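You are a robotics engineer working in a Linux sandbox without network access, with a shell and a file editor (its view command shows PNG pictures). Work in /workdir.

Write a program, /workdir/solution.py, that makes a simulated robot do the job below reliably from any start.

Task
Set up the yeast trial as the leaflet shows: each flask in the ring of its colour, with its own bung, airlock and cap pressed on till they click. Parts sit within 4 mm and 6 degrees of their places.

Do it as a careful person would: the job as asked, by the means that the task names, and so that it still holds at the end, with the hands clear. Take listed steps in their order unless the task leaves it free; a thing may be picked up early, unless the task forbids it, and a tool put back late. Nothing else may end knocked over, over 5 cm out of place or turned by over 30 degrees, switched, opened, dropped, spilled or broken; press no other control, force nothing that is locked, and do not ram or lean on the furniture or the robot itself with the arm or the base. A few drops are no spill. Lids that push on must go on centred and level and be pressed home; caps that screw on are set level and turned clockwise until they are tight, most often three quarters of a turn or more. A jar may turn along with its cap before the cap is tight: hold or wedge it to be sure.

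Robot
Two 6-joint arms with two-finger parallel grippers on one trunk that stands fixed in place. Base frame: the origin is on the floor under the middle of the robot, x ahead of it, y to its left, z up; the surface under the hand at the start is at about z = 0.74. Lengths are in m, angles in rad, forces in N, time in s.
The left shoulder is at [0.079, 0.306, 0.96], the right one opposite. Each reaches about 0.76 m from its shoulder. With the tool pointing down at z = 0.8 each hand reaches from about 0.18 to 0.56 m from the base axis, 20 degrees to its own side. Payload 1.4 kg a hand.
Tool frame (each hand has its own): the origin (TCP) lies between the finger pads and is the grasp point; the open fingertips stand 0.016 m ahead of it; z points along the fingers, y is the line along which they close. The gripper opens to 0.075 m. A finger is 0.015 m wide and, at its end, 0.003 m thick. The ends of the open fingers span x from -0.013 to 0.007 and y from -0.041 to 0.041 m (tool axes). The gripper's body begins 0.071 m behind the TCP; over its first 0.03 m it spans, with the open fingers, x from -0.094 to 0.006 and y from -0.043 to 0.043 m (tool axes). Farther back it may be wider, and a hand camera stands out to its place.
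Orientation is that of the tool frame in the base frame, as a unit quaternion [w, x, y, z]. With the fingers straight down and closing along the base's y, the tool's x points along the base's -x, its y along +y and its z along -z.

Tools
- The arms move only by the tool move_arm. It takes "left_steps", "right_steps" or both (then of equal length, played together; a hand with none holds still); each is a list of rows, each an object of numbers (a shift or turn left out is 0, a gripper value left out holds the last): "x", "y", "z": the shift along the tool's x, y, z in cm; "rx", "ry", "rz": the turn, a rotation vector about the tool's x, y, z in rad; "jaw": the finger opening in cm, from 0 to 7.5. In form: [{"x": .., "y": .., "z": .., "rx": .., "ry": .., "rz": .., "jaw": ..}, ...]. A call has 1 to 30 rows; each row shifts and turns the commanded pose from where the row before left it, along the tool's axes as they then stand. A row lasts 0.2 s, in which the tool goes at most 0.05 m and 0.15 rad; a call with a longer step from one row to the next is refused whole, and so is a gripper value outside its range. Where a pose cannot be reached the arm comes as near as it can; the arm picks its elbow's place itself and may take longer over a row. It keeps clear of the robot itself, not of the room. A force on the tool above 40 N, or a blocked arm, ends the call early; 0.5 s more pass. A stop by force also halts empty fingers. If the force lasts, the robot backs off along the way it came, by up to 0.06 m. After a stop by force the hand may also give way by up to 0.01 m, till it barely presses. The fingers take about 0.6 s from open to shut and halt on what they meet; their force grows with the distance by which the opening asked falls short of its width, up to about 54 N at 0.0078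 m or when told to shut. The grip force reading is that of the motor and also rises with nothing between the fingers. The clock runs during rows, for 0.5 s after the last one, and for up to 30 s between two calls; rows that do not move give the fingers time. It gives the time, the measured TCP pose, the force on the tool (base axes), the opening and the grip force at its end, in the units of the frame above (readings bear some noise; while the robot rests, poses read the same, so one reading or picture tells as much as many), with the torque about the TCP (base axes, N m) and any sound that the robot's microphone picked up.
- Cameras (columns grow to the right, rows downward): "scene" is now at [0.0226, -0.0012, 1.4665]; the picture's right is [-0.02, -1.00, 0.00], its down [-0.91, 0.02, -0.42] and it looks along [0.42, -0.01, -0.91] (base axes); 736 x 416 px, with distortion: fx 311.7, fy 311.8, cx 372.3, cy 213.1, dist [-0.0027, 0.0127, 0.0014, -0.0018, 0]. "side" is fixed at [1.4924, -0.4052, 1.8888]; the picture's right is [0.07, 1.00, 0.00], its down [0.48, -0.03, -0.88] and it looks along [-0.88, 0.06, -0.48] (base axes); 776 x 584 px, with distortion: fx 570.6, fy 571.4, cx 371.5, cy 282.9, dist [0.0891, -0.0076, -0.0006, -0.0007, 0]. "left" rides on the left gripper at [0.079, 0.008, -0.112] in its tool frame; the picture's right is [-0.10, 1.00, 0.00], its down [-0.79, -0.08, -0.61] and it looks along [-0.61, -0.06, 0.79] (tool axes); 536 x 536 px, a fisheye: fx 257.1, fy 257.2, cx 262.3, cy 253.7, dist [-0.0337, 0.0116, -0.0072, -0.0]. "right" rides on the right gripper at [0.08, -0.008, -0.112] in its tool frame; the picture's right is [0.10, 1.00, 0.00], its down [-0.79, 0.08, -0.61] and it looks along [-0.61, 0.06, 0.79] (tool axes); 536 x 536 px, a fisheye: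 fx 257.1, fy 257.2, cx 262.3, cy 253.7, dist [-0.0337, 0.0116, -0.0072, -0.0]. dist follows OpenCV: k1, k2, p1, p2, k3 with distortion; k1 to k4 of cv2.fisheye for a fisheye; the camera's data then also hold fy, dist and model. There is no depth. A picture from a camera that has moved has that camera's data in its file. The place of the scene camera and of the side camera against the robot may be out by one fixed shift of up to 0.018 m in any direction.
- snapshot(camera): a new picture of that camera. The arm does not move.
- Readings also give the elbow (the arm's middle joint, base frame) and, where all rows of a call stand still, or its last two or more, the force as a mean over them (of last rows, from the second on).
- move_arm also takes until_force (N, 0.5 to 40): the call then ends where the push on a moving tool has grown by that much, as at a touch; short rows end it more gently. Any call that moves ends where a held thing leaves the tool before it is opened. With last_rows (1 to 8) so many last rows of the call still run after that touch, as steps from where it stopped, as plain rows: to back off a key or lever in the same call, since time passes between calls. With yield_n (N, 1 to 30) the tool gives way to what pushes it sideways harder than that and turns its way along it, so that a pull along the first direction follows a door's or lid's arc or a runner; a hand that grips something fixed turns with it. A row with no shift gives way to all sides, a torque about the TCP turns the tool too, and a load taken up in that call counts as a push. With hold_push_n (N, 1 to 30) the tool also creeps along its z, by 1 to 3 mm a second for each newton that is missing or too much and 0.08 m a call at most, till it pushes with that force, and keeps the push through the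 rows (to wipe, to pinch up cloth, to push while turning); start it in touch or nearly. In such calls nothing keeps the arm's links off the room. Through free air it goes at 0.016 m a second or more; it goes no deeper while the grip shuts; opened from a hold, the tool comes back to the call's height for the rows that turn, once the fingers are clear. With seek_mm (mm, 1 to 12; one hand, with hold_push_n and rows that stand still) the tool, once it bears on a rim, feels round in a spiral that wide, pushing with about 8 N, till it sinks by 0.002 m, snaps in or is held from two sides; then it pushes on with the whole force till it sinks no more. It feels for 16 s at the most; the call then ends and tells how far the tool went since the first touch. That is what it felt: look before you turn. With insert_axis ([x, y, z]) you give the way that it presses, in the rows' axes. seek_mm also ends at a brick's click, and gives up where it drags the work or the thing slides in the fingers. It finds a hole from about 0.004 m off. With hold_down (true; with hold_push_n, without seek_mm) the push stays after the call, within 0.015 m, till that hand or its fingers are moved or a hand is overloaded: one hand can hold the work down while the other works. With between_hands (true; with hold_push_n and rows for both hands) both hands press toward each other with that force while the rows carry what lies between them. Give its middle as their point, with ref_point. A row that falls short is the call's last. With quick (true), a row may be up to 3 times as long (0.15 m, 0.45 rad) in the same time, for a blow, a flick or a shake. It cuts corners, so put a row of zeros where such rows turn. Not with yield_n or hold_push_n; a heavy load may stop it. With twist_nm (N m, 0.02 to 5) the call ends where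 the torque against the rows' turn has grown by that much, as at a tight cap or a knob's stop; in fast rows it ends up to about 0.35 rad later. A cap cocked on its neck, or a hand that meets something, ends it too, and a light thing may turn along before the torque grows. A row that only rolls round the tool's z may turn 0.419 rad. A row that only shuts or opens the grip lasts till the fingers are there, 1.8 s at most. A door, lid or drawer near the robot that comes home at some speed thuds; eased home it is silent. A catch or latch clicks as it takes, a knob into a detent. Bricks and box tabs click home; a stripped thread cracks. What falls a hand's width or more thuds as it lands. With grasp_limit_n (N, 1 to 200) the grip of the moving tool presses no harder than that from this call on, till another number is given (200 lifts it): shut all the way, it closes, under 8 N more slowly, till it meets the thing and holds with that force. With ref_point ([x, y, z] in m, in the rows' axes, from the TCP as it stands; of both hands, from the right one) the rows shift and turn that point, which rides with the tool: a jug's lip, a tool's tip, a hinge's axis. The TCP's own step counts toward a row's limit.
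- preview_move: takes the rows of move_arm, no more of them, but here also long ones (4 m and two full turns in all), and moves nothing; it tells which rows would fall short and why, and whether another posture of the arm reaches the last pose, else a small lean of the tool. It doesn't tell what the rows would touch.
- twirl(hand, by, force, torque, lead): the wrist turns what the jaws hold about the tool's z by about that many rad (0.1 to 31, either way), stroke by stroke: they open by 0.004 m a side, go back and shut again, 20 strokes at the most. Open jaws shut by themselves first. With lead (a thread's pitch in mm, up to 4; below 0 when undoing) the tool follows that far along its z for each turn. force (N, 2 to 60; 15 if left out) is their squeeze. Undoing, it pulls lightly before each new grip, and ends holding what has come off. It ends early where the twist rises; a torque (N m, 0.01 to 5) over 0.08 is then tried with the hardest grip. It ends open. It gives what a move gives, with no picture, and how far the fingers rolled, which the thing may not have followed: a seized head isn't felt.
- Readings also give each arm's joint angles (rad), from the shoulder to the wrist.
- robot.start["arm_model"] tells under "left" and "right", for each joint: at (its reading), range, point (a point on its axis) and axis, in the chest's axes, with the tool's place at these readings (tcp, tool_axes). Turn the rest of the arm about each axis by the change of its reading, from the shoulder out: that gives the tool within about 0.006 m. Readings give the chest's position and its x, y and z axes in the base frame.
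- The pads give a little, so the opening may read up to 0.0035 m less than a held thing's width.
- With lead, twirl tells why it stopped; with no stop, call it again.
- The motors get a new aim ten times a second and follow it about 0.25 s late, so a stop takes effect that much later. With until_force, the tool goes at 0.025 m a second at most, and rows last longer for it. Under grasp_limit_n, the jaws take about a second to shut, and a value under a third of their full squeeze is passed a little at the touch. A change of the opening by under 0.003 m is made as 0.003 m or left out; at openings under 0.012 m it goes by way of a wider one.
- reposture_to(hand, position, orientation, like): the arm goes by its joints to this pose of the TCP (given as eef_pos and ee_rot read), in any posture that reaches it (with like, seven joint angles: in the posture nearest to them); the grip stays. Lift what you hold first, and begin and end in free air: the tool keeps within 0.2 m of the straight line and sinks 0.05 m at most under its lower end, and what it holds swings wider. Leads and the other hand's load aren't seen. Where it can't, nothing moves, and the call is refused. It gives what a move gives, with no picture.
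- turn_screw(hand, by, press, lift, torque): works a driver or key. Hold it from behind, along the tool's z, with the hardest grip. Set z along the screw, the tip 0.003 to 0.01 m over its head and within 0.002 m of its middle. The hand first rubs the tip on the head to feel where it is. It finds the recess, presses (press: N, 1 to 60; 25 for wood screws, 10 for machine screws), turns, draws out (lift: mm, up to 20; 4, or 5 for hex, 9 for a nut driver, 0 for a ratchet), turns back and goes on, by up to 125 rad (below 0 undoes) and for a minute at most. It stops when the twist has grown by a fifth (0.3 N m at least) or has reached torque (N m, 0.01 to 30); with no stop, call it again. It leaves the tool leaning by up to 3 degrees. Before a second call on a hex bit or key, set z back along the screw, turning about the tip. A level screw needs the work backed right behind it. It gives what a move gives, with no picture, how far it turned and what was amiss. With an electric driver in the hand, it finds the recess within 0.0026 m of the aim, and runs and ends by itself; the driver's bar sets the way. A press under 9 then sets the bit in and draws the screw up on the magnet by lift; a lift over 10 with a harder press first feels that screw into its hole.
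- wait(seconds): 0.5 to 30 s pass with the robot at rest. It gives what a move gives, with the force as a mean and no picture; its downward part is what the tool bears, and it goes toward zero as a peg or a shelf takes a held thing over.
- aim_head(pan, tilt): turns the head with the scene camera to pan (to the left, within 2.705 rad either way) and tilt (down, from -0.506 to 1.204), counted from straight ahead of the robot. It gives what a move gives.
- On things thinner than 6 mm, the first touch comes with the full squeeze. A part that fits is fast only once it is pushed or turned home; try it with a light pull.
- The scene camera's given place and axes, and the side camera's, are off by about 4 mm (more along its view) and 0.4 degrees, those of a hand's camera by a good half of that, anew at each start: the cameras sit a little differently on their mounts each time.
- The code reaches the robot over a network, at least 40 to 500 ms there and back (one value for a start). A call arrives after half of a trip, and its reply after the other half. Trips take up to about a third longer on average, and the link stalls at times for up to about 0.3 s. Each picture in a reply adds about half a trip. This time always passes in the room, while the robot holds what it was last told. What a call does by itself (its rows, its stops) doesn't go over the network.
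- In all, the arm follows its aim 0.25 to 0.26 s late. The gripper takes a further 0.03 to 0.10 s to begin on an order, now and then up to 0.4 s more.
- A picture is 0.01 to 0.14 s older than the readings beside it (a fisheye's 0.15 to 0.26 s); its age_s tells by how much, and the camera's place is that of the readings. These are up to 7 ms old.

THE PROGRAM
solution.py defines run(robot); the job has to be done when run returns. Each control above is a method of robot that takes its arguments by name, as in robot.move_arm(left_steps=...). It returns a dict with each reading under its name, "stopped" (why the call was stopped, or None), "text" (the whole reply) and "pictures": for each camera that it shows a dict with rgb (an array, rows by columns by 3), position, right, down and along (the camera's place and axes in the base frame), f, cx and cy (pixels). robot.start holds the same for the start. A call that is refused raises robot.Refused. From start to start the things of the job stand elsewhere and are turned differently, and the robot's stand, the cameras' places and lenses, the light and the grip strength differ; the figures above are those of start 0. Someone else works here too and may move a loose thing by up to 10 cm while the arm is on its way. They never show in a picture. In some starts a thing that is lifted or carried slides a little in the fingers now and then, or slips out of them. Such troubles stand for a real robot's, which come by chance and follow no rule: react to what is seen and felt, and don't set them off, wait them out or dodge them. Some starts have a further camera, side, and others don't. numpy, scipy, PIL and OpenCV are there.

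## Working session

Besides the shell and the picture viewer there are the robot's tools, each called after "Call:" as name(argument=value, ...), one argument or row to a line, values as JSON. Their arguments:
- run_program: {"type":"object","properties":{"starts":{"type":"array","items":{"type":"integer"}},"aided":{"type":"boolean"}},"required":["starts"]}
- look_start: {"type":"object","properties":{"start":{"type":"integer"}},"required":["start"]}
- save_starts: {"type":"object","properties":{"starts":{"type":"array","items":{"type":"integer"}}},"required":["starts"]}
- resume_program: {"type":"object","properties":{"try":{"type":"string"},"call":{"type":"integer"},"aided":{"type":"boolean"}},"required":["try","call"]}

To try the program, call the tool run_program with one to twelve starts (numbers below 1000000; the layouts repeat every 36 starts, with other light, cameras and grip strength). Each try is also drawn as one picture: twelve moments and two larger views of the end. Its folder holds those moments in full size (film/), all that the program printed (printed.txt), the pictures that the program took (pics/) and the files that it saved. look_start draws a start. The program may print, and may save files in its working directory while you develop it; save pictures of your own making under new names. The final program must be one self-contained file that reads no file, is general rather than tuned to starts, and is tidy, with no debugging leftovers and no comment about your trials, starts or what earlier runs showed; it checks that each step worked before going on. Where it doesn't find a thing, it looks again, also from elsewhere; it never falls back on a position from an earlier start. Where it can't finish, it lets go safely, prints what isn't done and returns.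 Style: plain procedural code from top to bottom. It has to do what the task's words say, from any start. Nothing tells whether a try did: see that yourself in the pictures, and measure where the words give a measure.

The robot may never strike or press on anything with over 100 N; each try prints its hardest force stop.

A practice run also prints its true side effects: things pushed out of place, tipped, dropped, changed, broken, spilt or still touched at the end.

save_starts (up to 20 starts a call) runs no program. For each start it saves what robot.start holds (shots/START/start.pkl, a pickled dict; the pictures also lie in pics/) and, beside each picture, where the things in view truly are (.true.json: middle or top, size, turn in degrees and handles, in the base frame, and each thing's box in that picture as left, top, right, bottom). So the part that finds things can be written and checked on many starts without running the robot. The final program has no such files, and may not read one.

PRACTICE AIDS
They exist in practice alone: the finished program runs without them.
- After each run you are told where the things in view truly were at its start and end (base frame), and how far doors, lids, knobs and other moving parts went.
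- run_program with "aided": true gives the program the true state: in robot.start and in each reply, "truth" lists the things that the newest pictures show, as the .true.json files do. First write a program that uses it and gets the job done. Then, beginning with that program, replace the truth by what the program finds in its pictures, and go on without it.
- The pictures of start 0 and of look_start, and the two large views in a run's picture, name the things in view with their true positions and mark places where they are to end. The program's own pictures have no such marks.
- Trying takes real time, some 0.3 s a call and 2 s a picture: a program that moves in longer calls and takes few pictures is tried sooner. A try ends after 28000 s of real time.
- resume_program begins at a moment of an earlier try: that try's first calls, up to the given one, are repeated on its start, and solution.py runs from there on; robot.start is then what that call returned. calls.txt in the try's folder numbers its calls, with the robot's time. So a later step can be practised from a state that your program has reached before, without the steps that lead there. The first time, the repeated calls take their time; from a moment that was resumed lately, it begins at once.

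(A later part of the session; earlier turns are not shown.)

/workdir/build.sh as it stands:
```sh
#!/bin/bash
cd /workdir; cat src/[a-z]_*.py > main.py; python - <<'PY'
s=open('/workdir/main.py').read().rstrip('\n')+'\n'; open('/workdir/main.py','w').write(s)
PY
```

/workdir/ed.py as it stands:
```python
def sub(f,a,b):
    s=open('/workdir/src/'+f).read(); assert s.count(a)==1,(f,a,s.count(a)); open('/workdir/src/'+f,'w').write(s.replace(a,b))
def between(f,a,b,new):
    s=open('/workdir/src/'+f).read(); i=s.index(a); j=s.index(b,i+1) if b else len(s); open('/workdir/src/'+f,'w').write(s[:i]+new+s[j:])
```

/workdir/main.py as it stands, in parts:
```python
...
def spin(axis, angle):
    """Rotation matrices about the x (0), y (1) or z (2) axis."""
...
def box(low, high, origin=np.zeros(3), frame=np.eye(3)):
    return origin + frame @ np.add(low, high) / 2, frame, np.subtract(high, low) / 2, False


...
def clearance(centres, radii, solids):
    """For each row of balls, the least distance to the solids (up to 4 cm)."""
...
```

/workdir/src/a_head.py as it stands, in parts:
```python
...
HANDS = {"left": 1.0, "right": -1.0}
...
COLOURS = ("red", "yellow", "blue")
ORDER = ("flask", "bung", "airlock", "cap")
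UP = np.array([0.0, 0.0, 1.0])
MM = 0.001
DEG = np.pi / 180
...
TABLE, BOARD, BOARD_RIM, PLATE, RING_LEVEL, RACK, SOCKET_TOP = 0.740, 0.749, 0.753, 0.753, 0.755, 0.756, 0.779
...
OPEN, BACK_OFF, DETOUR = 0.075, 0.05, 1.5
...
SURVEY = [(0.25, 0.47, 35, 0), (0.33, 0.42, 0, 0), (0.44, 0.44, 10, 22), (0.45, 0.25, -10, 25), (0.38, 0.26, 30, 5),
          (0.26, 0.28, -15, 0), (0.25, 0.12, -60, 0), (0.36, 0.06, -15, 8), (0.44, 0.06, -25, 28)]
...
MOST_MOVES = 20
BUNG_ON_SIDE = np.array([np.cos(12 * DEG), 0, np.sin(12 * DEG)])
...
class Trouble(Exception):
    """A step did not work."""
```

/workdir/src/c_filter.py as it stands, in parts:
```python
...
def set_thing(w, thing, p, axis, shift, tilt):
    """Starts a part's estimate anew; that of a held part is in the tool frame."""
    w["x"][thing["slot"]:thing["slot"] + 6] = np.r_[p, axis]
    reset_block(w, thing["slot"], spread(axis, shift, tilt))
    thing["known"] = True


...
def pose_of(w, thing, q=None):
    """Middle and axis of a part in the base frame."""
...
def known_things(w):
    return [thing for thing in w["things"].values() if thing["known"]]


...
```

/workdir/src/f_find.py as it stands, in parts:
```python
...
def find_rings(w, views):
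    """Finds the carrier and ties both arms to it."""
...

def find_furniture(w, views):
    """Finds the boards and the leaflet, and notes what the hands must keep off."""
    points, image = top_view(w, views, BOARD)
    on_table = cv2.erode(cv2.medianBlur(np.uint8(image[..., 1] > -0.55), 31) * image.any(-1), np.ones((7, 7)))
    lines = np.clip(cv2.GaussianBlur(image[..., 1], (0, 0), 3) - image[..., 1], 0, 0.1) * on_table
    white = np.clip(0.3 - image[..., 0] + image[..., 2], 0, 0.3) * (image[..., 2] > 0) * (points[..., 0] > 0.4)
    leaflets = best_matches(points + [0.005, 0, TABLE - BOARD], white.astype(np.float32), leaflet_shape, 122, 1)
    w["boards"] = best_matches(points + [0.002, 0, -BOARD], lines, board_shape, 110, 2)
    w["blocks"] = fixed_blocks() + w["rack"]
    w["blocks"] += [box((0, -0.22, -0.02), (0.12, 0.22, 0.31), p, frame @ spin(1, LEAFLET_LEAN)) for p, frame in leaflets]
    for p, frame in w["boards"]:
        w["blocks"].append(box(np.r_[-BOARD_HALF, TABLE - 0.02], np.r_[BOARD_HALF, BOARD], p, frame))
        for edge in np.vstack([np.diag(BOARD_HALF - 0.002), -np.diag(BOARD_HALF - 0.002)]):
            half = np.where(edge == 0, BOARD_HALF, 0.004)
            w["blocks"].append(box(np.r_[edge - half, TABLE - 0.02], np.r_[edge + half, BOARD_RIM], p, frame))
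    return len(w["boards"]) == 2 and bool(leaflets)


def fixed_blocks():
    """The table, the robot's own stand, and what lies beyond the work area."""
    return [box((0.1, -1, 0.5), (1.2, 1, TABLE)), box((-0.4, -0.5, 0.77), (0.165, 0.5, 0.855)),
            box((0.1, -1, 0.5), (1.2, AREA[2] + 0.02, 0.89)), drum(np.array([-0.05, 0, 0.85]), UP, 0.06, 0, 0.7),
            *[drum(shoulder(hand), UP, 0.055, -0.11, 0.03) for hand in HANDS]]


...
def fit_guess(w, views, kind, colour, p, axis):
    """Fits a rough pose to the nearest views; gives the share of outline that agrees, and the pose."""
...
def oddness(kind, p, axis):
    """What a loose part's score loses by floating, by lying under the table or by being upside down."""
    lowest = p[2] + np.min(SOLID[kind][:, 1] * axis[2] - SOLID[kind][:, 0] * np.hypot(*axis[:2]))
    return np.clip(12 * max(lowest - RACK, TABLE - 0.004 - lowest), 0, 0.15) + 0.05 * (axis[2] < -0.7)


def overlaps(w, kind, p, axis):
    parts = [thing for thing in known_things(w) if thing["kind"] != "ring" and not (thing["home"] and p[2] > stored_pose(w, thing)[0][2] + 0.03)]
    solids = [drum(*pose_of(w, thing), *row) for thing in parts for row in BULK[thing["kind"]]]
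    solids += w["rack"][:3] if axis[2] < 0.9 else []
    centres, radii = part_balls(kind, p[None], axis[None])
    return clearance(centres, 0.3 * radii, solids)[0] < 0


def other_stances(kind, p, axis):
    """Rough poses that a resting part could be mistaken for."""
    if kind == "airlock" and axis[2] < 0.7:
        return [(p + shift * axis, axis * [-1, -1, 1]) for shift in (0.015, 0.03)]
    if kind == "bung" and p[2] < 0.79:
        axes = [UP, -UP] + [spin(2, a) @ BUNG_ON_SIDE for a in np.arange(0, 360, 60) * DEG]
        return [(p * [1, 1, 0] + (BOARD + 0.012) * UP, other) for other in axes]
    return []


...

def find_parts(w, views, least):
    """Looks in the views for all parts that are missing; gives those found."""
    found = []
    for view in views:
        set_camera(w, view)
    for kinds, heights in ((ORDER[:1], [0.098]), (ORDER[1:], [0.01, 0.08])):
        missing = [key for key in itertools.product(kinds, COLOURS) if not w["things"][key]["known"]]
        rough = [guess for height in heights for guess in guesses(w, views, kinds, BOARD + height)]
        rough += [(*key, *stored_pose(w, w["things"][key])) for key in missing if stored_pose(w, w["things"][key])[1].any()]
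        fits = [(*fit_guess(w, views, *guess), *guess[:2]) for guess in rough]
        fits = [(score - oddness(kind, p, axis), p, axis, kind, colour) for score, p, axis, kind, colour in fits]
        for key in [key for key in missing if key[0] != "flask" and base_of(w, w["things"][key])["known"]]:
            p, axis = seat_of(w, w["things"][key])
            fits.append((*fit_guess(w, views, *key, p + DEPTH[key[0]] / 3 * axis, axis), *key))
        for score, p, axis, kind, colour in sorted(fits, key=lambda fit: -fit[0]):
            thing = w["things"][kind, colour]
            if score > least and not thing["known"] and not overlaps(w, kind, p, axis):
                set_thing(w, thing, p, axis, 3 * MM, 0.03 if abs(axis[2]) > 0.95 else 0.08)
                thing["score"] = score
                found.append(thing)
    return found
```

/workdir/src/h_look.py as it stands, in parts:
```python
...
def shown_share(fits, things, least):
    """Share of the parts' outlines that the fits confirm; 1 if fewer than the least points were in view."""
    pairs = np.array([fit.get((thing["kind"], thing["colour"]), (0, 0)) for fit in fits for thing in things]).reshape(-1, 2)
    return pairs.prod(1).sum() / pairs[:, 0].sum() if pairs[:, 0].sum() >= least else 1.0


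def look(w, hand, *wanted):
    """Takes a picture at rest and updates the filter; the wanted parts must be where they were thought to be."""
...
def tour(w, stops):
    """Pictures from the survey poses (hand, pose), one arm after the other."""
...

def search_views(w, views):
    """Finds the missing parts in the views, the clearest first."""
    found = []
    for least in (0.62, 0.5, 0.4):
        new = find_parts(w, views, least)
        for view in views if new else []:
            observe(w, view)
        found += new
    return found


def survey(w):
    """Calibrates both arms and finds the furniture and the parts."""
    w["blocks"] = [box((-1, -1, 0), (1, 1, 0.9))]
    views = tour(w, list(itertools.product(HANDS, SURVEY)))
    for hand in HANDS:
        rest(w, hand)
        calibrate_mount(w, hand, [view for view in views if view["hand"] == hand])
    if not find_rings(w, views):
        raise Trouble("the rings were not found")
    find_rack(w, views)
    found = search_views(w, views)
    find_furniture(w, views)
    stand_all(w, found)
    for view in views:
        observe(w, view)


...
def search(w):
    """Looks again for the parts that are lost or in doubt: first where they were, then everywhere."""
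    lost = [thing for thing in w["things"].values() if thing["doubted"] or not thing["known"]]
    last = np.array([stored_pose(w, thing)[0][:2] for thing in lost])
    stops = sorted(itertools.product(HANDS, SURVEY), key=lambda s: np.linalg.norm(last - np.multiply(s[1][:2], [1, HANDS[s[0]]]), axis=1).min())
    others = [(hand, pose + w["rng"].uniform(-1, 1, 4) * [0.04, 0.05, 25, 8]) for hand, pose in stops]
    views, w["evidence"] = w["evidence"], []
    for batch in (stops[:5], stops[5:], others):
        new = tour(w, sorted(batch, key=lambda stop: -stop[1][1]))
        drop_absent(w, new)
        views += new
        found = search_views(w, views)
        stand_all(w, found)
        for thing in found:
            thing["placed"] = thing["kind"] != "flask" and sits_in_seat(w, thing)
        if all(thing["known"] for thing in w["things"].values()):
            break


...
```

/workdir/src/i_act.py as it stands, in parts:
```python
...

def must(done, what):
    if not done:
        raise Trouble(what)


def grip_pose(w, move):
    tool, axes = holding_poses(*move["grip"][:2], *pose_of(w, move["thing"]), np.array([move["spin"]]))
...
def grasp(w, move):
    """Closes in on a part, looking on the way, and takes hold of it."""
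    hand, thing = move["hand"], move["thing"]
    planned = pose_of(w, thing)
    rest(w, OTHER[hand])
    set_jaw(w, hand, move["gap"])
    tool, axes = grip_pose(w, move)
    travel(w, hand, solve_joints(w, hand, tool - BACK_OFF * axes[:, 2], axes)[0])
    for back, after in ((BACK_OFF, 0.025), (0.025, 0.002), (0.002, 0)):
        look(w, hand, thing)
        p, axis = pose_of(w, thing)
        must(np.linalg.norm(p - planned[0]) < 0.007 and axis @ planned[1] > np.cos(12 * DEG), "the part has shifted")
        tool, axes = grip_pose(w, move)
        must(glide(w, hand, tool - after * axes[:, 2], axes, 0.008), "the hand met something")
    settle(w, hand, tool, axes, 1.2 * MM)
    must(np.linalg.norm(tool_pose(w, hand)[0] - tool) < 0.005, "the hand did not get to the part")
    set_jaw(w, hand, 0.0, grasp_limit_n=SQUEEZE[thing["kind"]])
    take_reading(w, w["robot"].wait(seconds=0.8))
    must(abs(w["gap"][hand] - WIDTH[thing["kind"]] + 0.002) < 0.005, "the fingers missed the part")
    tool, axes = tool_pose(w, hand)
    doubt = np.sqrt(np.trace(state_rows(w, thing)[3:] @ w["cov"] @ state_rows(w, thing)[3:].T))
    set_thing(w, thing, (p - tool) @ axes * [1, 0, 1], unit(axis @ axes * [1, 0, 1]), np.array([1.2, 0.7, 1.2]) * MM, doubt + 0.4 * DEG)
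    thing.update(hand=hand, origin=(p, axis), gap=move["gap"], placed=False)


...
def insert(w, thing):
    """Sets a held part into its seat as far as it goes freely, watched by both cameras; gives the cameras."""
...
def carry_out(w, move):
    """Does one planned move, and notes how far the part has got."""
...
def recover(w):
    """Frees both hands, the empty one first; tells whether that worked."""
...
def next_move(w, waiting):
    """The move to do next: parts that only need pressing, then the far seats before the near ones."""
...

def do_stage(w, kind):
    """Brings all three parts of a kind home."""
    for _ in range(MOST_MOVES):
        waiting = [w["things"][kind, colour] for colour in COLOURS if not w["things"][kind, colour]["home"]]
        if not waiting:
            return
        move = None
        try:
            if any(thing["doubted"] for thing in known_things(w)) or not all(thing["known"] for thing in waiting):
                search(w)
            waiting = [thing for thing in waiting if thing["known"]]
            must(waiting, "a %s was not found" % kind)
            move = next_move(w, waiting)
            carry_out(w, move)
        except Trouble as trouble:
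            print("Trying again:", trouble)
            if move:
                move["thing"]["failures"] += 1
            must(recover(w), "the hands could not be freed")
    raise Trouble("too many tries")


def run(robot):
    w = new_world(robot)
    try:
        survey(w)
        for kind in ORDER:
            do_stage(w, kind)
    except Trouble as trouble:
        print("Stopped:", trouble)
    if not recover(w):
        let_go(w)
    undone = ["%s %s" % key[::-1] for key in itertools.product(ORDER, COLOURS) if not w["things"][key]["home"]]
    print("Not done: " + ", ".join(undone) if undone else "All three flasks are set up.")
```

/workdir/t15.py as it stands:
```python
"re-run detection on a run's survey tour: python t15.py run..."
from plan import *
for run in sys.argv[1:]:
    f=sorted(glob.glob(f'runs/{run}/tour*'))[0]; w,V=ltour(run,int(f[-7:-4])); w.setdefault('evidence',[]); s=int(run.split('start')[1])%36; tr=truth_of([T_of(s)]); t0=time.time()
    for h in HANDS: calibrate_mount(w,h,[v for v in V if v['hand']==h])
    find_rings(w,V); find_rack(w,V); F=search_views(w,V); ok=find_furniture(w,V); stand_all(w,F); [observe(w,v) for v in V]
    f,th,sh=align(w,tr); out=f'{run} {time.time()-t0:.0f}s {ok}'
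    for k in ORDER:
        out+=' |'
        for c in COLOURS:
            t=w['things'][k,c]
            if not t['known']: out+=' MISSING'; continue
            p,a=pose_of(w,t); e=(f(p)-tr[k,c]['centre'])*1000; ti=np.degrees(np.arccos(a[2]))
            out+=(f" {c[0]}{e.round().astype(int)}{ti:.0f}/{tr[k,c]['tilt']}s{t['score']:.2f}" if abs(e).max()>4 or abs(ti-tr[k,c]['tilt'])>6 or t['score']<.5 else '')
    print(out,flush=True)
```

```bash
cd /workdir && export OPENBLAS_NUM_THREADS=1 && cat > /tmp/e1.py <<'EOF'
import sys; sys.path.insert(0,'/workdir')
from ed import *
sub('f_find.py','''    return clearance(centres, 0.3 * radii, solids)[0] < 0
''','''    return clearance(centres[:, radii > 0.01], 0.3 * radii[radii > 0.01], solids)[0] < 0
''')
between('f_find.py','def other_stances','def find_parts','''def check_stance(w, view, thing):
    """A bung's outline is much alike in all stances; takes another one if a close view fits that much better."""
    p, axis = pose_of(w, thing)
    others = [(p * [1, 1, 0] + (BOARD + 0.012) * UP, other) for other in (UP, -UP, *spin(2, np.arange(6) * 60 * DEG) @ BUNG_ON_SIDE)]
    fits = [fit_guess(w, [view], "bung", thing["colour"], *pose) for pose in [(p, axis)] + others]
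    score, middle, other = max(fits, key=lambda fit: fit[0] - oddness("bung", *fit[1:]) + 0.15 * (fit[2] @ axis > 0.9))
    if score > 0.5 and other @ axis < 0.9:
        set_thing(w, thing, middle, other, 2 * MM, 4 * DEG)


''')
sub('i_act.py','''        look(w, hand, thing)
        p, axis = pose_of(w, thing)
        must(np.linalg''','''        view = look(w, hand, thing)
        if back == BACK_OFF and thing["kind"] == "bung" and planned[0][2] < SOCKET_TOP and shown_share([view["fits"]], [thing], 25) < 0.8:
            check_stance(w, view, thing)
        p, axis = pose_of(w, thing)
        must(np.linalg''')
between('i_act.py','def do_stage','def run(','''def unfinished(w):
    return [w["things"][key] for key in itertools.product(ORDER, COLOURS) if not w["things"][key]["home"]]


def next_parts(w):
    """The parts of the leaflet's earliest step that are not home yet."""
    return [thing for thing in unfinished(w) if thing["kind"] == unfinished(w)[0]["kind"]]


def set_up(w):
    """Brings all parts home in the leaflet's order."""
    moves_left = dict.fromkeys(ORDER, MOST_MOVES)
    while unfinished(w):
        kind, move = unfinished(w)[0]["kind"], None
        moves_left[kind] -= 1
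        must(moves_left[kind] >= 0, "too many tries at the %ss" % kind)
        try:
            if any(thing["doubted"] for thing in known_things(w)) or not all(thing["known"] for thing in next_parts(w)):
                search(w)
            waiting = [thing for thing in next_parts(w) if thing["known"]]
            must(waiting, "a part was not found")
            move = next_move(w, waiting)
            carry_out(w, move)
        except Trouble as trouble:
            print("Trying again:", trouble)
            if move:
                move["thing"]["failures"] += 1
            must(recover(w), "the hands could not be freed")


''')
sub('i_act.py','''        for kind in ORDER:
            do_stage(w, kind)
''','''        set_up(w)
''')
sub('i_act.py','''    undone = ["%s %s" % key[::-1] for key in itertools.product(ORDER, COLOURS) if not w["things"][key]["home"]]
''','''    undone = ["%(colour)s %(kind)s" % thing for thing in unfinished(w)]
''')
sub('h_look.py','''def search_views(w, views):''','''def other_stops(w, stops):
    """Survey poses a little away from the given ones."""
    return [(hand, pose + w["rng"].uniform(-1, 1, 4) * [0.04, 0.05, 25, 8]) for hand, pose in stops]


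def search_views(w, views):''')
sub('h_look.py','''    others = [(hand, pose + w["rng"].uniform(-1, 1, 4) * [0.04, 0.05, 25, 8]) for hand, pose in stops]
''','')
sub('h_look.py','stops[5:], others):','stops[5:], other_stops(w, stops)):')
sub('h_look.py','''    views = tour(w, list(itertools.product(HANDS, SURVEY)))
''','''    stops = list(itertools.product(HANDS, SURVEY))
    views = tour(w, stops)
''')
sub('h_look.py','''    if not find_rings(w, views):
        raise Trouble("the rings were not found")
''','''    if not find_rings(w, views):
        views += tour(w, other_stops(w, stops))
        must(find_rings(w, views), "the rings were not found")
''')
sub('i_act.py','''def must(done, what):
    if not done:
        raise Trouble(what)


''','')
sub('a_head.py','''    """A step did not work."""
''','''    """A step did not work."""


def must(done, what):
    if not done:
        raise Trouble(what)
''')
EOF
python /tmp/e1.py && ./build.sh && python -c "import main" && python t15.py 023_start19 023_start13 023_start4 021_start13
```

```text
023_start19 20s True | | | | y[ 3 -4 -5]1/0s0.66
023_start13 23s True | | | |
023_start4 20s True | | | |
021_start13 23s True | | | |
```

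```bash
cd /workdir && export OPENBLAS_NUM_THREADS=1 && cat > /tmp/e2.py <<'EOF'
import sys; sys.path.insert(0,'/workdir')
from ed import *
sub('h_look.py','''    find_furniture(w, views)
''','''    if not find_furniture(w, views):
        w["blocks"] = [UNKNOWN_ROOM]
        views += tour(w, other_stops(w, stops))
        must(find_furniture(w, views) or w["boards"], "the boards were not found")
''')
sub('h_look.py','''    w["blocks"] = [box((-1, -1, 0), (1, 1, 0.9))]
''','''    w["blocks"] = unknown_room()
''')
sub('h_look.py','[UNKNOWN_ROOM]','unknown_room()')
sub('f_find.py','''def fixed_blocks():''','''def unknown_room():
    """What the hands keep off till the furniture is found."""
    return [box((-1, -1, 0), (1, 1, 0.9))]


def fixed_blocks():''')
EOF
python /tmp/e2.py && ./build.sh && python -c "import main" && cat solution.py
```

```text
import sys; sys.path.insert(0,'/workdir')
from devlib import dev_run
def run(robot): dev_run(robot)
```

Call:
run_program(
  starts=[4,25,26,27,28,29,30,31,32,33,34,35],
  aided=true,
)

```text
start 4: the program ran to its end; ended at 1246 s after 842 calls; force stops 0; side effects: none; picture: runs/024_start4/film.png
truly, at the start (base frame, m): flask carrier middle [0.561, 0.122, 0.755], turned 172.0 degrees; trial flask middle [0.614, 0.459, 0.809], turned 134.0 degrees; trial flask middle [0.5, 0.302, 0.809], turned -84.0 degrees; trial flask middle [0.482, 0.465, 0.809], turned -84.0 degrees; bored bung middle [0.507, 0.377, 0.765], turned 53.0 degrees; airlock middle [0.633, -0.355, 0.756], turned -125.0 degrees; dust cap middle [0.651, -0.223, 0.757], turned 104.0 degrees; bored bung middle [0.392, 0.46, 0.765], turned -141.0 degrees; airlock middle [0.64, -0.151, 0.765], turned -15.0 degrees; dust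 cap middle [0.518, -0.201, 0.757], turned -11.0 degrees; bored bung middle [0.371, 0.386, 0.765], turned -124.0 degrees; airlock middle [0.494, -0.287, 0.765], turned 173.0 degrees; dust cap middle [0.405, -0.286, 0.757], turned -49.0 degrees; parts board middle [0.511, 0.386, 0.746], turned -84.0 degrees; filter sheet middle [0.575, -0.687, 0.81], turned -90.0 degrees; parts board middle [0.53, -0.208, 0.759], turned -83.0 degrees
truly, at the end (base frame, m): flask carrier middle [0.562, 0.122, 0.755], turned 172.0 degrees; trial flask middle [0.654, 0.107, 0.814], turned 83.0 degrees; trial flask middle [0.562, 0.118, 0.814], turned -132.0 degrees; trial flask middle [0.471, 0.131, 0.814], turned -95.0 degrees; bored bung middle [0.654, 0.107, 0.872], turned -6.0 degrees; airlock middle [0.654, 0.107, 0.907], turned -52.0 degrees; dust cap middle [0.654, 0.107, 0.946], turned 114.0 degrees; bored bung middle [0.563, 0.118, 0.872], turned -180.0 degrees; airlock middle [0.563, 0.118, 0.907], turned 84.0 degrees; dust cap middle [0.563, 0.118, 0.946], turned -52.0 degrees; bored bung middle [0.471, 0.131, 0.872], turned -154.0 degrees; airlock middle [0.471, 0.131, 0.907], turned -147.0 degrees; dust cap middle [0.471, 0.131, 0.946], turned -29.0 degrees; parts board middle [0.511, 0.386, 0.746], turned -84.0 degrees

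start 25: the program ran to its end; ended at 1183 s after 732 calls; force stops 0; side effects: none; picture: runs/024_start25/film.png
truly, at the start (base frame, m): flask carrier middle [0.399, -0.087, 0.755], turned -17.0 degrees; trial flask middle [0.517, 0.412, 0.809], turned 161.0 degrees; trial flask middle [0.432, 0.257, 0.809], turned -89.0 degrees; trial flask middle [0.413, 0.353, 0.809], turned 87.0 degrees; bored bung middle [0.311, 0.276, 0.765], turned -15.0 degrees; airlock middle [0.516, -0.491, 0.765], turned -61.0 degrees; dust cap middle [0.384, -0.43, 0.757], turned 82.0 degrees; bored bung middle [0.424, 0.43, 0.765], turned 60.0 degrees; airlock middle [0.544, -0.268, 0.765], turned 164.0 degrees; dust cap middle [0.395, -0.365, 0.757], turned -10.0 degrees; bored bung middle [0.556, 0.273, 0.765], turned -96.0 degrees; airlock middle [0.478, -0.328, 0.771], turned 90.0 degrees; dust cap middle [0.544, -0.372, 0.757], turned -138.0 degrees; parts board middle [0.45, 0.339, 0.746], turned -89.0 degrees; parts board middle [0.414, -0.37, 0.759], turned -96.0 degrees
truly, at the end (base frame, m): flask carrier middle [0.4, -0.087, 0.755], turned -17.0 degrees; trial flask middle [0.314, -0.057, 0.814], turned 109.0 degrees; trial flask middle [0.402, -0.084, 0.814], turned -169.0 degrees; trial flask middle [0.489, -0.112, 0.814], turned 77.0 degrees; bored bung middle [0.314, -0.057, 0.872], turned -104.0 degrees; airlock middle [0.314, -0.057, 0.907], turned 89.0 degrees; dust cap middle [0.314, -0.057, 0.946], turned 152.0 degrees; bored bung middle [0.402, -0.085, 0.872], turned -59.0 degrees; airlock middle [0.402, -0.085, 0.907], turned 38.0 degrees; dust cap middle [0.402, -0.085, 0.946], turned -38.0 degrees; bored bung middle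 [0.489, -0.112, 0.872], turned -164.0 degrees; airlock middle [0.489, -0.112, 0.907], turned -105.0 degrees; dust cap middle [0.489, -0.112, 0.946], turned -57.0 degrees; parts board middle [0.413, -0.368, 0.759], turned -96.0 degrees; parts board middle [0.45, 0.339, 0.746], turned -89.0 degrees

start 26: the program ran to its end; ended at 1053 s after 731 calls; force stops 0; side effects: none; picture: runs/024_start26/film.png
truly, at the start (base frame, m): flask carrier middle [0.43, 0.121, 0.755], turned 52.0 degrees; trial flask middle [0.535, 0.375, 0.809], turned 28.0 degrees; trial flask middle [0.553, 0.524, 0.809], turned 78.0 degrees; trial flask middle [0.46, 0.542, 0.809], turned 4.0 degrees; bored bung middle [0.336, 0.38, 0.765], turned -89.0 degrees; airlock middle [0.466, -0.181, 0.765], turned 33.0 degrees; dust cap middle [0.401, -0.285, 0.757], turned 59.0 degrees; bored bung middle [0.266, 0.521, 0.756], turned -14.0 degrees; airlock middle [0.333, -0.231, 0.765], turned -60.0 degrees; dust cap middle [0.4, -0.157, 0.757], turned 2.0 degrees; bored bung middle [0.341, 0.432, 0.765], turned 6.0 degrees; airlock middle [0.523, -0.295, 0.798], turned -106.0 degrees; dust cap middle [0.46, -0.094, 0.757], turned 88.0 degrees; parts board middle [0.444, -0.203, 0.759], turned -91.0 degrees; parts board middle [0.44, 0.456, 0.746], turned -89.0 degrees
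truly, at the end (base frame, m): flask carrier middle [0.431, 0.121, 0.755], turned 52.0 degrees; trial flask middle [0.37, 0.05, 0.814], turned 27.0 degrees; trial flask middle [0.429, 0.123, 0.814], turned 57.0 degrees; trial flask middle [0.486, 0.194, 0.814], turned -47.0 degrees; bored bung middle [0.371, 0.05, 0.872], turned -78.0 degrees; airlock middle [0.371, 0.05, 0.907], turned -138.0 degrees; dust cap middle [0.371, 0.05, 0.946], turned 40.0 degrees; bored bung middle [0.429, 0.122, 0.872], turned -132.0 degrees; airlock middle [0.429, 0.122, 0.907], turned -151.0 degrees; dust cap middle [0.429, 0.122, 0.946], turned 73.0 degrees; bored bung middle [0.486, 0.194, 0.872], turned -83.0 degrees; airlock middle [0.486, 0.194, 0.907], turned -128.0 degrees; dust cap middle [0.486, 0.194, 0.946], turned 129.0 degrees; parts board middle [0.44, 0.456, 0.746], turned -89.0 degrees; filter sheet middle [0.475, -0.637, 0.81], turned -90.0 degrees; filter sheet middle [0.475, -0.675, 0.81], turned -90.0 degrees

start 27: the program ran to its end; ended at 1064 s after 728 calls; force stops 0; side effects: none; picture: runs/024_start27/film.png
truly, at the start (base frame, m): flask carrier middle [0.407, 0.031, 0.755], turned -106.0 degrees; trial flask middle [0.524, 0.301, 0.809], turned 3.0 degrees; trial flask middle [0.432, 0.267, 0.809], turned -90.0 degrees; trial flask middle [0.429, 0.412, 0.809], turned -102.0 degrees; bored bung middle [0.348, 0.406, 0.765], turned -50.0 degrees; airlock middle [0.344, -0.182, 0.765], turned -103.0 degrees; dust cap middle [0.596, -0.342, 0.757], turned 83.0 degrees; bored bung middle [0.573, 0.427, 0.765], turned 82.0 degrees; airlock middle [0.591, -0.068, 0.756], turned -58.0 degrees; dust cap middle [0.368,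 -0.388, 0.757], turned -110.0 degrees; bored bung middle [0.341, 0.32, 0.765], turned -70.0 degrees; airlock middle [0.505, -0.532, 0.756], turned -116.0 degrees; dust cap middle [0.489, -0.373, 0.757], turned -88.0 degrees; parts board middle [0.485, -0.287, 0.759], turned -90.0 degrees; parts board middle [0.452, 0.349, 0.746], turned -90.0 degrees
truly, at the end (base frame, m): flask carrier middle [0.407, 0.031, 0.755], turned -106.0 degrees; trial flask middle [0.435, 0.12, 0.814], turned -67.0 degrees; trial flask middle [0.41, 0.03, 0.814], turned 180.0 degrees; trial flask middle [0.387, -0.059, 0.814], turned -132.0 degrees; bored bung middle [0.435, 0.12, 0.872], turned -65.0 degrees; airlock middle [0.435, 0.12, 0.907], turned -130.0 degrees; dust cap middle [0.435, 0.12, 0.946], turned 93.0 degrees; bored bung middle [0.41, 0.03, 0.872], turned 91.0 degrees; airlock middle [0.41, 0.03, 0.907], turned -108.0 degrees; dust cap middle [0.41, 0.03, 0.946], turned 1.0 degrees; bored bung middle [0.387, -0.058, 0.872], turned -88.0 degrees; airlock middle [0.387, -0.058, 0.907], turned -114.0 degrees; dust cap middle [0.387, -0.058, 0.946], turned -78.0 degrees; parts board middle [0.452, 0.349, 0.746], turned -90.0 degrees; parts board middle [0.485, -0.287, 0.759], turned -90.0 degrees; filter sheet middle [0.525, -0.737, 0.81], turned -90.0 degrees

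start 28: the program ran to its end; ended at 1293 s after 844 calls; force stops 0; side effects: none; picture: runs/024_start28/film.png
truly, at the start (base frame, m): flask carrier middle [0.527, -0.047, 0.755], turned -178.0 degrees; trial flask middle [0.639, 0.329, 0.809], turned -134.0 degrees; trial flask middle [0.481, 0.152, 0.809], turned 5.0 degrees; trial flask middle [0.529, 0.257, 0.809], turned 14.0 degrees; bored bung middle [0.679, 0.188, 0.765], turned 70.0 degrees; airlock middle [0.675, -0.345, 0.769], turned -103.0 degrees; dust cap middle [0.411, -0.366, 0.757], turned -16.0 degrees; bored bung middle [0.408, 0.179, 0.765], turned -93.0 degrees; airlock middle [0.522, -0.376, 0.765], turned 138.0 degrees; dust cap middle [0.41, -0.271, 0.757], turned -49.0 degrees; bored bung middle [0.336, 0.249, 0.755], turned 136.0 degrees; airlock middle [0.433, -0.526, 0.757], turned 15.0 degrees; dust cap middle [0.526, -0.288, 0.757], turned 87.0 degrees; parts board middle [0.519, -0.362, 0.759], turned -95.0 degrees; parts board middle [0.537, 0.246, 0.746], turned -89.0 degrees
truly, at the end (base frame, m): flask carrier middle [0.528, -0.047, 0.755], turned -178.0 degrees; trial flask middle [0.622, -0.047, 0.814], turned -144.0 degrees; trial flask middle [0.53, -0.051, 0.814], turned -44.0 degrees; trial flask middle [0.438, -0.054, 0.814], turned -37.0 degrees; bored bung middle [0.621, -0.047, 0.872], turned 23.0 degrees; airlock middle [0.621, -0.047, 0.907], turned -128.0 degrees; dust cap middle [0.621, -0.047, 0.946], turned -6.0 degrees; bored bung middle [0.53, -0.051, 0.872], turned -45.0 degrees; airlock middle [0.53, -0.051, 0.907], turned -97.0 degrees; dust cap middle [0.53, -0.051, 0.946], turned 0.0 degrees; bored bung middle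 [0.438, -0.054, 0.872], turned -132.0 degrees; airlock middle [0.438, -0.054, 0.907], turned 106.0 degrees; dust cap middle [0.438, -0.054, 0.946], turned 118.0 degrees; parts board middle [0.519, -0.362, 0.759], turned -95.0 degrees; parts board middle [0.537, 0.246, 0.746], turned -89.0 degrees

start 29: the program ran to its end; ended at 1197 s after 841 calls; force stops 0; side effects: none; picture: runs/024_start29/film.png
truly, at the start (base frame, m): flask carrier middle [0.507, 0.039, 0.755], turned -107.0 degrees; trial flask middle [0.582, 0.382, 0.809], turned -88.0 degrees; trial flask middle [0.521, 0.286, 0.809], turned 20.0 degrees; trial flask middle [0.445, 0.471, 0.809], turned -81.0 degrees; bored bung middle [0.378, 0.343, 0.765], turned 44.0 degrees; airlock middle [0.516, -0.26, 0.765], turned 7.0 degrees; dust cap middle [0.655, -0.283, 0.757], turned 114.0 degrees; bored bung middle [0.567, 0.47, 0.765], turned -47.0 degrees; airlock middle [0.424, -0.479, 0.756], turned 117.0 degrees; dust cap middle [0.422, -0.287, 0.757], turned -44.0 degrees; bored bung middle [0.653, 0.4, 0.765], turned 157.0 degrees; airlock middle [0.536, -0.177, 0.765], turned -29.0 degrees; dust cap middle [0.651, -0.362, 0.757], turned -140.0 degrees; parts board middle [0.522, -0.288, 0.759], turned -92.0 degrees; parts board middle [0.512, 0.379, 0.746], turned -88.0 degrees
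truly, at the end (base frame, m): flask carrier middle [0.507, 0.039, 0.755], turned -107.0 degrees; trial flask middle [0.538, 0.126, 0.814], turned -119.0 degrees; trial flask middle [0.51, 0.037, 0.814], turned -49.0 degrees; trial flask middle [0.485, -0.05, 0.814], turned 176.0 degrees; bored bung middle [0.538, 0.126, 0.872], turned 23.0 degrees; airlock middle [0.538, 0.126, 0.907], turned 170.0 degrees; dust cap middle [0.538, 0.126, 0.946], turned 125.0 degrees; bored bung middle [0.51, 0.037, 0.872], turned -98.0 degrees; airlock middle [0.51, 0.037, 0.907], turned 6.0 degrees; dust cap middle [0.51, 0.037, 0.946], turned -81.0 degrees; bored bung middle [0.484, -0.05, 0.872], turned 156.0 degrees; airlock middle [0.484, -0.05, 0.907], turned 172.0 degrees; dust cap middle [0.484, -0.05, 0.946], turned -161.0 degrees; parts board middle [0.512, 0.379, 0.746], turned -88.0 degrees; parts board middle [0.522, -0.288, 0.759], turned -92.0 degrees

start 30: the program ran to its end; ended at 1773 s after 825 calls; force stops 0; side effects: none; picture: runs/024_start30/film.png
truly, at the start (base frame, m): flask carrier middle [0.458, 0.013, 0.755], turned 153.0 degrees; trial flask middle [0.548, 0.258, 0.809], turned 131.0 degrees; trial flask middle [0.449, 0.259, 0.809], turned -93.0 degrees; trial flask middle [0.457, 0.423, 0.809], turned -93.0 degrees; bored bung middle [0.338, 0.236, 0.765], turned 117.0 degrees; airlock middle [0.441, -0.244, 0.765], turned -87.0 degrees; dust cap middle [0.451, -0.278, 0.757], turned 13.0 degrees; bored bung middle [0.536, 0.41, 0.765], turned 112.0 degrees; airlock middle [0.578, -0.31, 0.765], turned 12.0 degrees; dust cap middle [0.595, -0.213, 0.757], turned 67.0 degrees; bored bung middle [0.351, 0.332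, 0.765], turned 2.0 degrees; airlock middle [0.599, -0.406, 0.765], turned 41.0 degrees; dust cap middle [0.376, -0.348, 0.757], turned -111.0 degrees; parts board middle [0.473, 0.34, 0.746], turned -93.0 degrees; parts board middle [0.482, -0.334, 0.759], turned -81.0 degrees; filter sheet middle [0.525, -0.737, 0.81], turned -90.0 degrees
truly, at the end (base frame, m): flask carrier middle [0.458, 0.013, 0.755], turned 153.0 degrees; trial flask middle [0.54, -0.032, 0.814], turned 121.0 degrees; trial flask middle [0.457, 0.01, 0.814], turned -162.0 degrees; trial flask middle [0.376, 0.05, 0.814], turned -144.0 degrees; bored bung middle [0.54, -0.032, 0.872], turned 138.0 degrees; airlock middle [0.54, -0.032, 0.907], turned 35.0 degrees; dust cap middle [0.459, -0.313, 0.757], turned 11.0 degrees; bored bung middle [0.457, 0.01, 0.872], turned 64.0 degrees; airlock middle [0.583, -0.346, 0.765], turned 10.0 degrees; dust cap middle [0.606, -0.25, 0.757], turned 63.0 degrees; bored bung middle [0.376, 0.05, 0.872], turned -40.0 degrees; airlock middle [0.376, 0.05, 0.907], turned 96.0 degrees; dust cap middle [0.379, -0.372, 0.757], turned -115.0 degrees; parts board middle [0.473, 0.34, 0.746], turned -93.0 degrees; parts board middle [0.485, -0.367, 0.759], turned -85.0 degrees; filter sheet middle [0.525, -0.737, 0.81], turned -90.0 degrees

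start 31: the program ran to its end; ended at 1170 s after 763 calls; force stops 0; side effects: none; picture: runs/024_start31/film.png
truly, at the start (base frame, m): flask carrier middle [0.488, 0.094, 0.755], turned -87.0 degrees; trial flask middle [0.56, 0.444, 0.809], turned 108.0 degrees; trial flask middle [0.434, 0.319, 0.809], turned -94.0 degrees; trial flask middle [0.417, 0.472, 0.809], turned 139.0 degrees; bored bung middle [0.34, 0.379, 0.765], turned 113.0 degrees; airlock middle [0.593, -0.344, 0.765], turned 158.0 degrees; dust cap middle [0.429, -0.335, 0.757], turned 77.0 degrees; bored bung middle [0.52, 0.339, 0.765], turned -159.0 degrees; airlock middle [0.492, -0.221, 0.765], turned -105.0 degrees; dust cap middle [0.37, -0.367, 0.757], turned 100.0 degrees; bored bung middle [0.577, 0.352, 0.765], turned -180.0 degrees; airlock middle [0.51, -0.338, 0.765], turned 160.0 degrees; dust cap middle [0.611, -0.254, 0.757], turned 92.0 degrees; parts board middle [0.459, 0.399, 0.746], turned -94.0 degrees; filter sheet middle [0.525, -0.687, 0.81], turned -90.0 degrees; filter sheet middle [0.525, -0.725, 0.81], turned -90.0 degrees
truly, at the end (base frame, m): flask carrier middle [0.489, 0.094, 0.755], turned -87.0 degrees; trial flask middle [0.487, 0.185, 0.814], turned 49.0 degrees; trial flask middle [0.493, 0.095, 0.814], turned -173.0 degrees; trial flask middle [0.498, 0.004, 0.814], turned 49.0 degrees; bored bung middle [0.487, 0.185, 0.872], turned 90.0 degrees; airlock middle [0.487, 0.185, 0.907], turned -30.0 degrees; dust cap middle [0.487, 0.185, 0.946], turned 100.0 degrees; bored bung middle [0.493, 0.095, 0.872], turned -179.0 degrees; airlock middle [0.493, 0.095, 0.907], turned -122.0 degrees; dust cap middle [0.493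, 0.095, 0.946], turned 169.0 degrees; bored bung middle [0.498, 0.004, 0.872], turned -180.0 degrees; airlock middle [0.498, 0.004, 0.907], turned -87.0 degrees; dust cap middle [0.498, 0.004, 0.946], turned 91.0 degrees; parts board middle [0.459, 0.399, 0.746], turned -94.0 degrees; filter sheet middle [0.525, -0.687, 0.81], turned -90.0 degrees; parts board middle [0.495, -0.271, 0.759], turned -91.0 degrees

start 32: the program ran to its end; ended at 1306 s after 697 calls; force stops 0; side effects: none; picture: runs/024_start32/film.png
truly, at the start (base frame, m): flask carrier middle [0.415, -0.077, 0.755], turned -19.0 degrees; trial flask middle [0.52, 0.32, 0.809], turned 180.0 degrees; trial flask middle [0.405, 0.192, 0.809], turned -97.0 degrees; trial flask middle [0.426, 0.355, 0.809], turned -97.0 degrees; bored bung middle [0.322, 0.209, 0.765], turned -97.0 degrees; airlock middle [0.338, -0.35, 0.765], turned 13.0 degrees; dust cap middle [0.367, -0.413, 0.757], turned 108.0 degrees; bored bung middle [0.311, 0.463, 0.756], turned -1.0 degrees; airlock middle [0.276, -0.381, 0.769], turned 10.0 degrees; dust cap middle [0.426, -0.34, 0.757], turned -128.0 degrees; bored bung middle [0.485, 0.243, 0.765], turned 148.0 degrees; airlock middle [0.327, -0.283, 0.765], turned 85.0 degrees; dust cap middle [0.548, -0.315, 0.757], turned -47.0 degrees; parts board middle [0.434, -0.351, 0.759], turned -91.0 degrees; parts board middle [0.435, 0.271, 0.746], turned -97.0 degrees; white wine taster middle [0.44, 0.287, 0.559], turned -90.0 degrees
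truly, at the end (base frame, m): flask carrier middle [0.416, -0.077, 0.755], turned -19.0 degrees; trial flask middle [0.331, -0.042, 0.814], turned 126.0 degrees; trial flask middle [0.416, -0.073, 0.814], turned -176.0 degrees; trial flask middle [0.505, -0.104, 0.814], turned 173.0 degrees; bored bung middle [0.33, -0.042, 0.872], turned 171.0 degrees; airlock middle [0.33, -0.042, 0.907], turned -101.0 degrees; dust cap middle [0.33, -0.042, 0.946], turned 128.0 degrees; bored bung middle [0.416, -0.073, 0.872], turned 15.0 degrees; airlock middle [0.416, -0.073, 0.907], turned -117.0 degrees; dust cap middle [0.416, -0.073, 0.946], turned -98.0 degrees; bored bung middle [0.504, -0.104, 0.872], turned 173.0 degrees; airlock middle [0.504, -0.104, 0.907], turned -122.0 degrees; dust cap middle [0.504, -0.104, 0.946], turned -28.0 degrees; parts board middle [0.434, -0.351, 0.759], turned -91.0 degrees; parts board middle [0.435, 0.271, 0.746], turned -97.0 degrees

start 33: the program ran to its end; ended at 1186 s after 728 calls; force stops 0; side effects: none; picture: runs/024_start33/film.png
truly, at the start (base frame, m): flask carrier middle [0.32, -0.054, 0.755], turned 123.0 degrees; trial flask middle [0.468, 0.325, 0.809], turned 50.0 degrees; trial flask middle [0.39, 0.204, 0.809], turned 101.0 degrees; trial flask middle [0.367, 0.33, 0.809], turned -92.0 degrees; bored bung middle [0.257, 0.181, 0.765], turned -81.0 degrees; airlock middle [0.51, -0.307, 0.765], turned -135.0 degrees; dust cap middle [0.302, -0.288, 0.757], turned 63.0 degrees; bored bung middle [0.282, 0.363, 0.765], turned 53.0 degrees; airlock middle [0.488, -0.464, 0.765], turned 118.0 degrees; dust cap middle [0.261, -0.499, 0.757], turned 99.0 degrees; bored bung middle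 [0.242, 0.25, 0.765], turned 161.0 degrees; airlock middle [0.233, -0.405, 0.765], turned -68.0 degrees; dust cap middle [0.318, -0.359, 0.757], turned 119.0 degrees; parts board middle [0.384, 0.248, 0.746], turned -92.0 degrees; parts board middle [0.373, -0.393, 0.759], turned -87.0 degrees
truly, at the end (base frame, m): flask carrier middle [0.321, -0.054, 0.755], turned 123.0 degrees; trial flask middle [0.369, -0.134, 0.814], turned 29.0 degrees; trial flask middle [0.32, -0.056, 0.814], turned 32.0 degrees; trial flask middle [0.269, 0.023, 0.814], turned -153.0 degrees; bored bung middle [0.369, -0.135, 0.872], turned -70.0 degrees; airlock middle [0.369, -0.135, 0.907], turned -108.0 degrees; dust cap middle [0.369, -0.135, 0.946], turned 173.0 degrees; bored bung middle [0.319, -0.056, 0.872], turned -85.0 degrees; airlock middle [0.319, -0.056, 0.907], turned -74.0 degrees; dust cap middle [0.319, -0.056, 0.946], turned -70.0 degrees; bored bung middle [0.268, 0.022, 0.872], turned 27.0 degrees; airlock middle [0.268, 0.022, 0.907], turned -70.0 degrees; dust cap middle [0.268, 0.022, 0.946], turned -91.0 degrees; parts board middle [0.373, -0.393, 0.759], turned -87.0 degrees; parts board middle [0.384, 0.248, 0.746], turned -92.0 degrees

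start 34: the program ran to its end; ended at 1039 s after 719 calls; force stops 0; side effects: none; picture: runs/024_start34/film.png
truly, at the start (base frame, m): flask carrier middle [0.498, 0.03, 0.755], turned -39.0 degrees; trial flask middle [0.624, 0.394, 0.809], turned 71.0 degrees; trial flask middle [0.633, 0.283, 0.809], turned 128.0 degrees; trial flask middle [0.496, 0.44, 0.809], turned -91.0 degrees; bored bung middle [0.407, 0.461, 0.765], turned 22.0 degrees; airlock middle [0.51, -0.361, 0.765], turned 73.0 degrees; dust cap middle [0.442, -0.175, 0.757], turned 126.0 degrees; bored bung middle [0.545, 0.258, 0.765], turned -111.0 degrees; airlock middle [0.378, -0.217, 0.765], turned 54.0 degrees; dust cap middle [0.636, -0.372, 0.757], turned -68.0 degrees; bored bung middle [0.491, 0.368, 0.765], turned -11.0 degrees; airlock middle [0.621, -0.245, 0.766], turned -30.0 degrees; dust cap middle [0.401, -0.316, 0.757], turned 81.0 degrees; parts board middle [0.511, -0.283, 0.759], turned -89.0 degrees; parts board middle [0.515, 0.358, 0.746], turned -91.0 degrees
truly, at the end (base frame, m): flask carrier middle [0.499, 0.03, 0.755], turned -39.0 degrees; trial flask middle [0.431, 0.09, 0.814], turned 60.0 degrees; trial flask middle [0.502, 0.031, 0.814], turned 108.0 degrees; trial flask middle [0.574, -0.026, 0.814], turned -163.0 degrees; bored bung middle [0.431, 0.09, 0.872], turned -68.0 degrees; airlock middle [0.431, 0.09, 0.907], turned 9.0 degrees; dust cap middle [0.431, 0.09, 0.946], turned 138.0 degrees; bored bung middle [0.502, 0.031, 0.872], turned -82.0 degrees; airlock middle [0.502, 0.031, 0.907], turned 114.0 degrees; dust cap middle [0.502, 0.031, 0.946], turned 43.0 degrees; bored bung middle [0.574, -0.027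, 0.872], turned -108.0 degrees; airlock middle [0.574, -0.027, 0.907], turned -91.0 degrees; dust cap middle [0.574, -0.027, 0.946], turned 40.0 degrees; parts board middle [0.515, 0.358, 0.746], turned -91.0 degrees; parts board middle [0.511, -0.283, 0.759], turned -89.0 degrees

start 35: the program ran to its end; ended at 1051 s after 735 calls; force stops 0; side effects: none; picture: runs/024_start35/film.png
truly, at the start (base frame, m): flask carrier middle [0.515, -0.058, 0.755], turned 134.0 degrees; trial flask middle [0.534, 0.242, 0.809], turned -91.0 degrees; trial flask middle [0.437, 0.19, 0.809], turned 172.0 degrees; trial flask middle [0.427, 0.329, 0.809], turned -54.0 degrees; bored bung middle [0.559, 0.17, 0.765], turned 2.0 degrees; airlock middle [0.607, -0.444, 0.765], turned 133.0 degrees; dust cap middle [0.372, -0.269, 0.757], turned 60.0 degrees; bored bung middle [0.54, 0.319, 0.765], turned 161.0 degrees; airlock middle [0.434, -0.373, 0.765], turned 115.0 degrees; dust cap middle [0.369, -0.401, 0.757], turned -26.0 degrees; bored bung middle [0.33, 0.231, 0.765], turned 31.0 degrees; airlock middle [0.595, -0.335, 0.765], turned -150.0 degrees; dust cap middle [0.471, -0.439, 0.757], turned -89.0 degrees; parts board middle [0.464, 0.243, 0.746], turned -91.0 degrees; parts board middle [0.476, -0.366, 0.759], turned -87.0 degrees
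truly, at the end (base frame, m): flask carrier middle [0.516, -0.059, 0.755], turned 134.0 degrees; trial flask middle [0.579, -0.128, 0.814], turned -53.0 degrees; trial flask middle [0.516, -0.062, 0.814], turned 113.0 degrees; trial flask middle [0.451, 0.005, 0.814], turned -55.0 degrees; bored bung middle [0.579, -0.128, 0.872], turned 47.0 degrees; airlock middle [0.579, -0.128, 0.907], turned 169.0 degrees; dust cap middle [0.579, -0.128, 0.946], turned 22.0 degrees; bored bung middle [0.516, -0.062, 0.872], turned 82.0 degrees; airlock middle [0.516, -0.062, 0.907], turned 150.0 degrees; dust cap middle [0.516, -0.062, 0.946], turned -16.0 degrees; bored bung middle [0.451, 0.006, 0.872], turned -19.0 degrees; airlock middle [0.451, 0.006, 0.907], turned 174.0 degrees; dust cap middle [0.451, 0.005, 0.946], turned -16.0 degrees; parts board middle [0.476, -0.366, 0.759], turned -87.0 degrees; parts board middle [0.464, 0.243, 0.746], turned -91.0 degrees
```

```bash
cd /workdir && python sm.py 024 1500
```

```text
4:  rfL yfL bfL rbL ybL bbL baR raR~ raL yaR~ yaL ycL bcR rcR~ rcL <@783 All three flasks are set up.>
25:  bfL yfL rfL bbL ybL rbR yaR raR baR~ baR bcR ycR rcR <@676 All three flasks are set up.>
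26:  bfL yfL rfL bbL ybL rbL baR yaR~ yaL raL ycL rcR bcL <@672 All three flasks are set up.>
27:  bfL yfL MOVED#99 board 134mm rfL bbL ybL <@249 the yellow bung did not click> ybL! rbL raR yaR baR rcR MOVED#558 board 100mm ycR bcR <@675 All three flasks are set up.>
28:  rfL yfL bfL rbL MOVED#208 bung 39mm MOVED#209 bung 48mm <@205 the red bung is not where it was> S211 [red bung] ybR bbL MOVED#289 board 98mm(e13.3) rbL <@357 the red bung did not click> rbR! raR MOVED#451 board 119mm yaR~ yaR baR~ baR rcR ycR bcR <@787 All three flasks are set up.>
29:  bfL MOVED#41 flask 89mm <@39 the blue flask is not where it was> S44 [blue flask] bfL yfL rfL bbL ybL rbL raR yaR baR(nw) ycL bcR rcR~ <@706 no free way for the right arm> rcR~ rcL <@782 All three flasks are set up.>
30:  rfL yfL bfL rbR ybL bbL raR S420 [red cap] baR~ baR yaR~ <@526 the hand did not get to the part> yaR~ <@544 the hand did not get to the part> MOVED#561 cap 11mm MOVED#561 airlock 14mm MOVED#561 cap 15mm MOVED#561 cap 9mm MOVED#561 board 13mm yaR~ <@561 the part has shifted> S566 [yellow cap] yaR~ <@576 the hand did not get to the part> yaR~ <@593 the hand did not get to the part> yaR~ <@610 the hand did not get to the part> yaR~ <@627 the hand did not get to the part> yaR~ <@644 the hand did not get to the part> yaR~ <@661 the hand did not get to the part> MOVED#678 airlock 6mm yaR~ <@678 the hand did not get to the part> yaR~ <@695 the hand did not get to the part> yaR~ <@712 the hand did not get to the part> MOVED#729 cap 9mm MOVED#729 airlock 12mm MOVED#729 cap 13mm MOVED#729 cap 8mm MOVED#729 board 11mm S729 [red cap] yaR~ <@739 the hand did not get to the part> yaR~ <@756 the hand did not get to the part> yaR~ <@773 the hand did not get to the part> yaR~ <@790 the hand did not get to the part> yaR~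 <@807 the hand did not get to the part> <@807 Stopped: too many tries at the airlocks> <@807 Not done: yellow airlock, red cap, yellow cap, blue cap>
31:  bfL yfL rfL bbL ybL rbL yaR baR raR~ raL rcR ycR bcR <@696 All three flasks are set up.>
32:  bfL yfL rfL bbR ybL rbL baR yaR raR bcR MOVED#542 board 102mm ycR rcR <@642 All three flasks are set up.>
33:  rfL yfL bfL rbR ybL bbL baR~ baR yaR <@440 the part has shifted> yaR raR bcR ycR rcR <@672 All three flasks are set up.>
34:  bfL MOVED#44 board 122mm yfL rfL bbL ybL rbL baR yaL MOVED#435 board 124mm raR bcR ycR rcL <@661 All three flasks are set up.>
35:  rfL yfL bfL rbR ybL bbL yaR raR MOVED#432 board 111mm baR~ baR rcR ycR bcR <@681 All three flasks are set up.>
```

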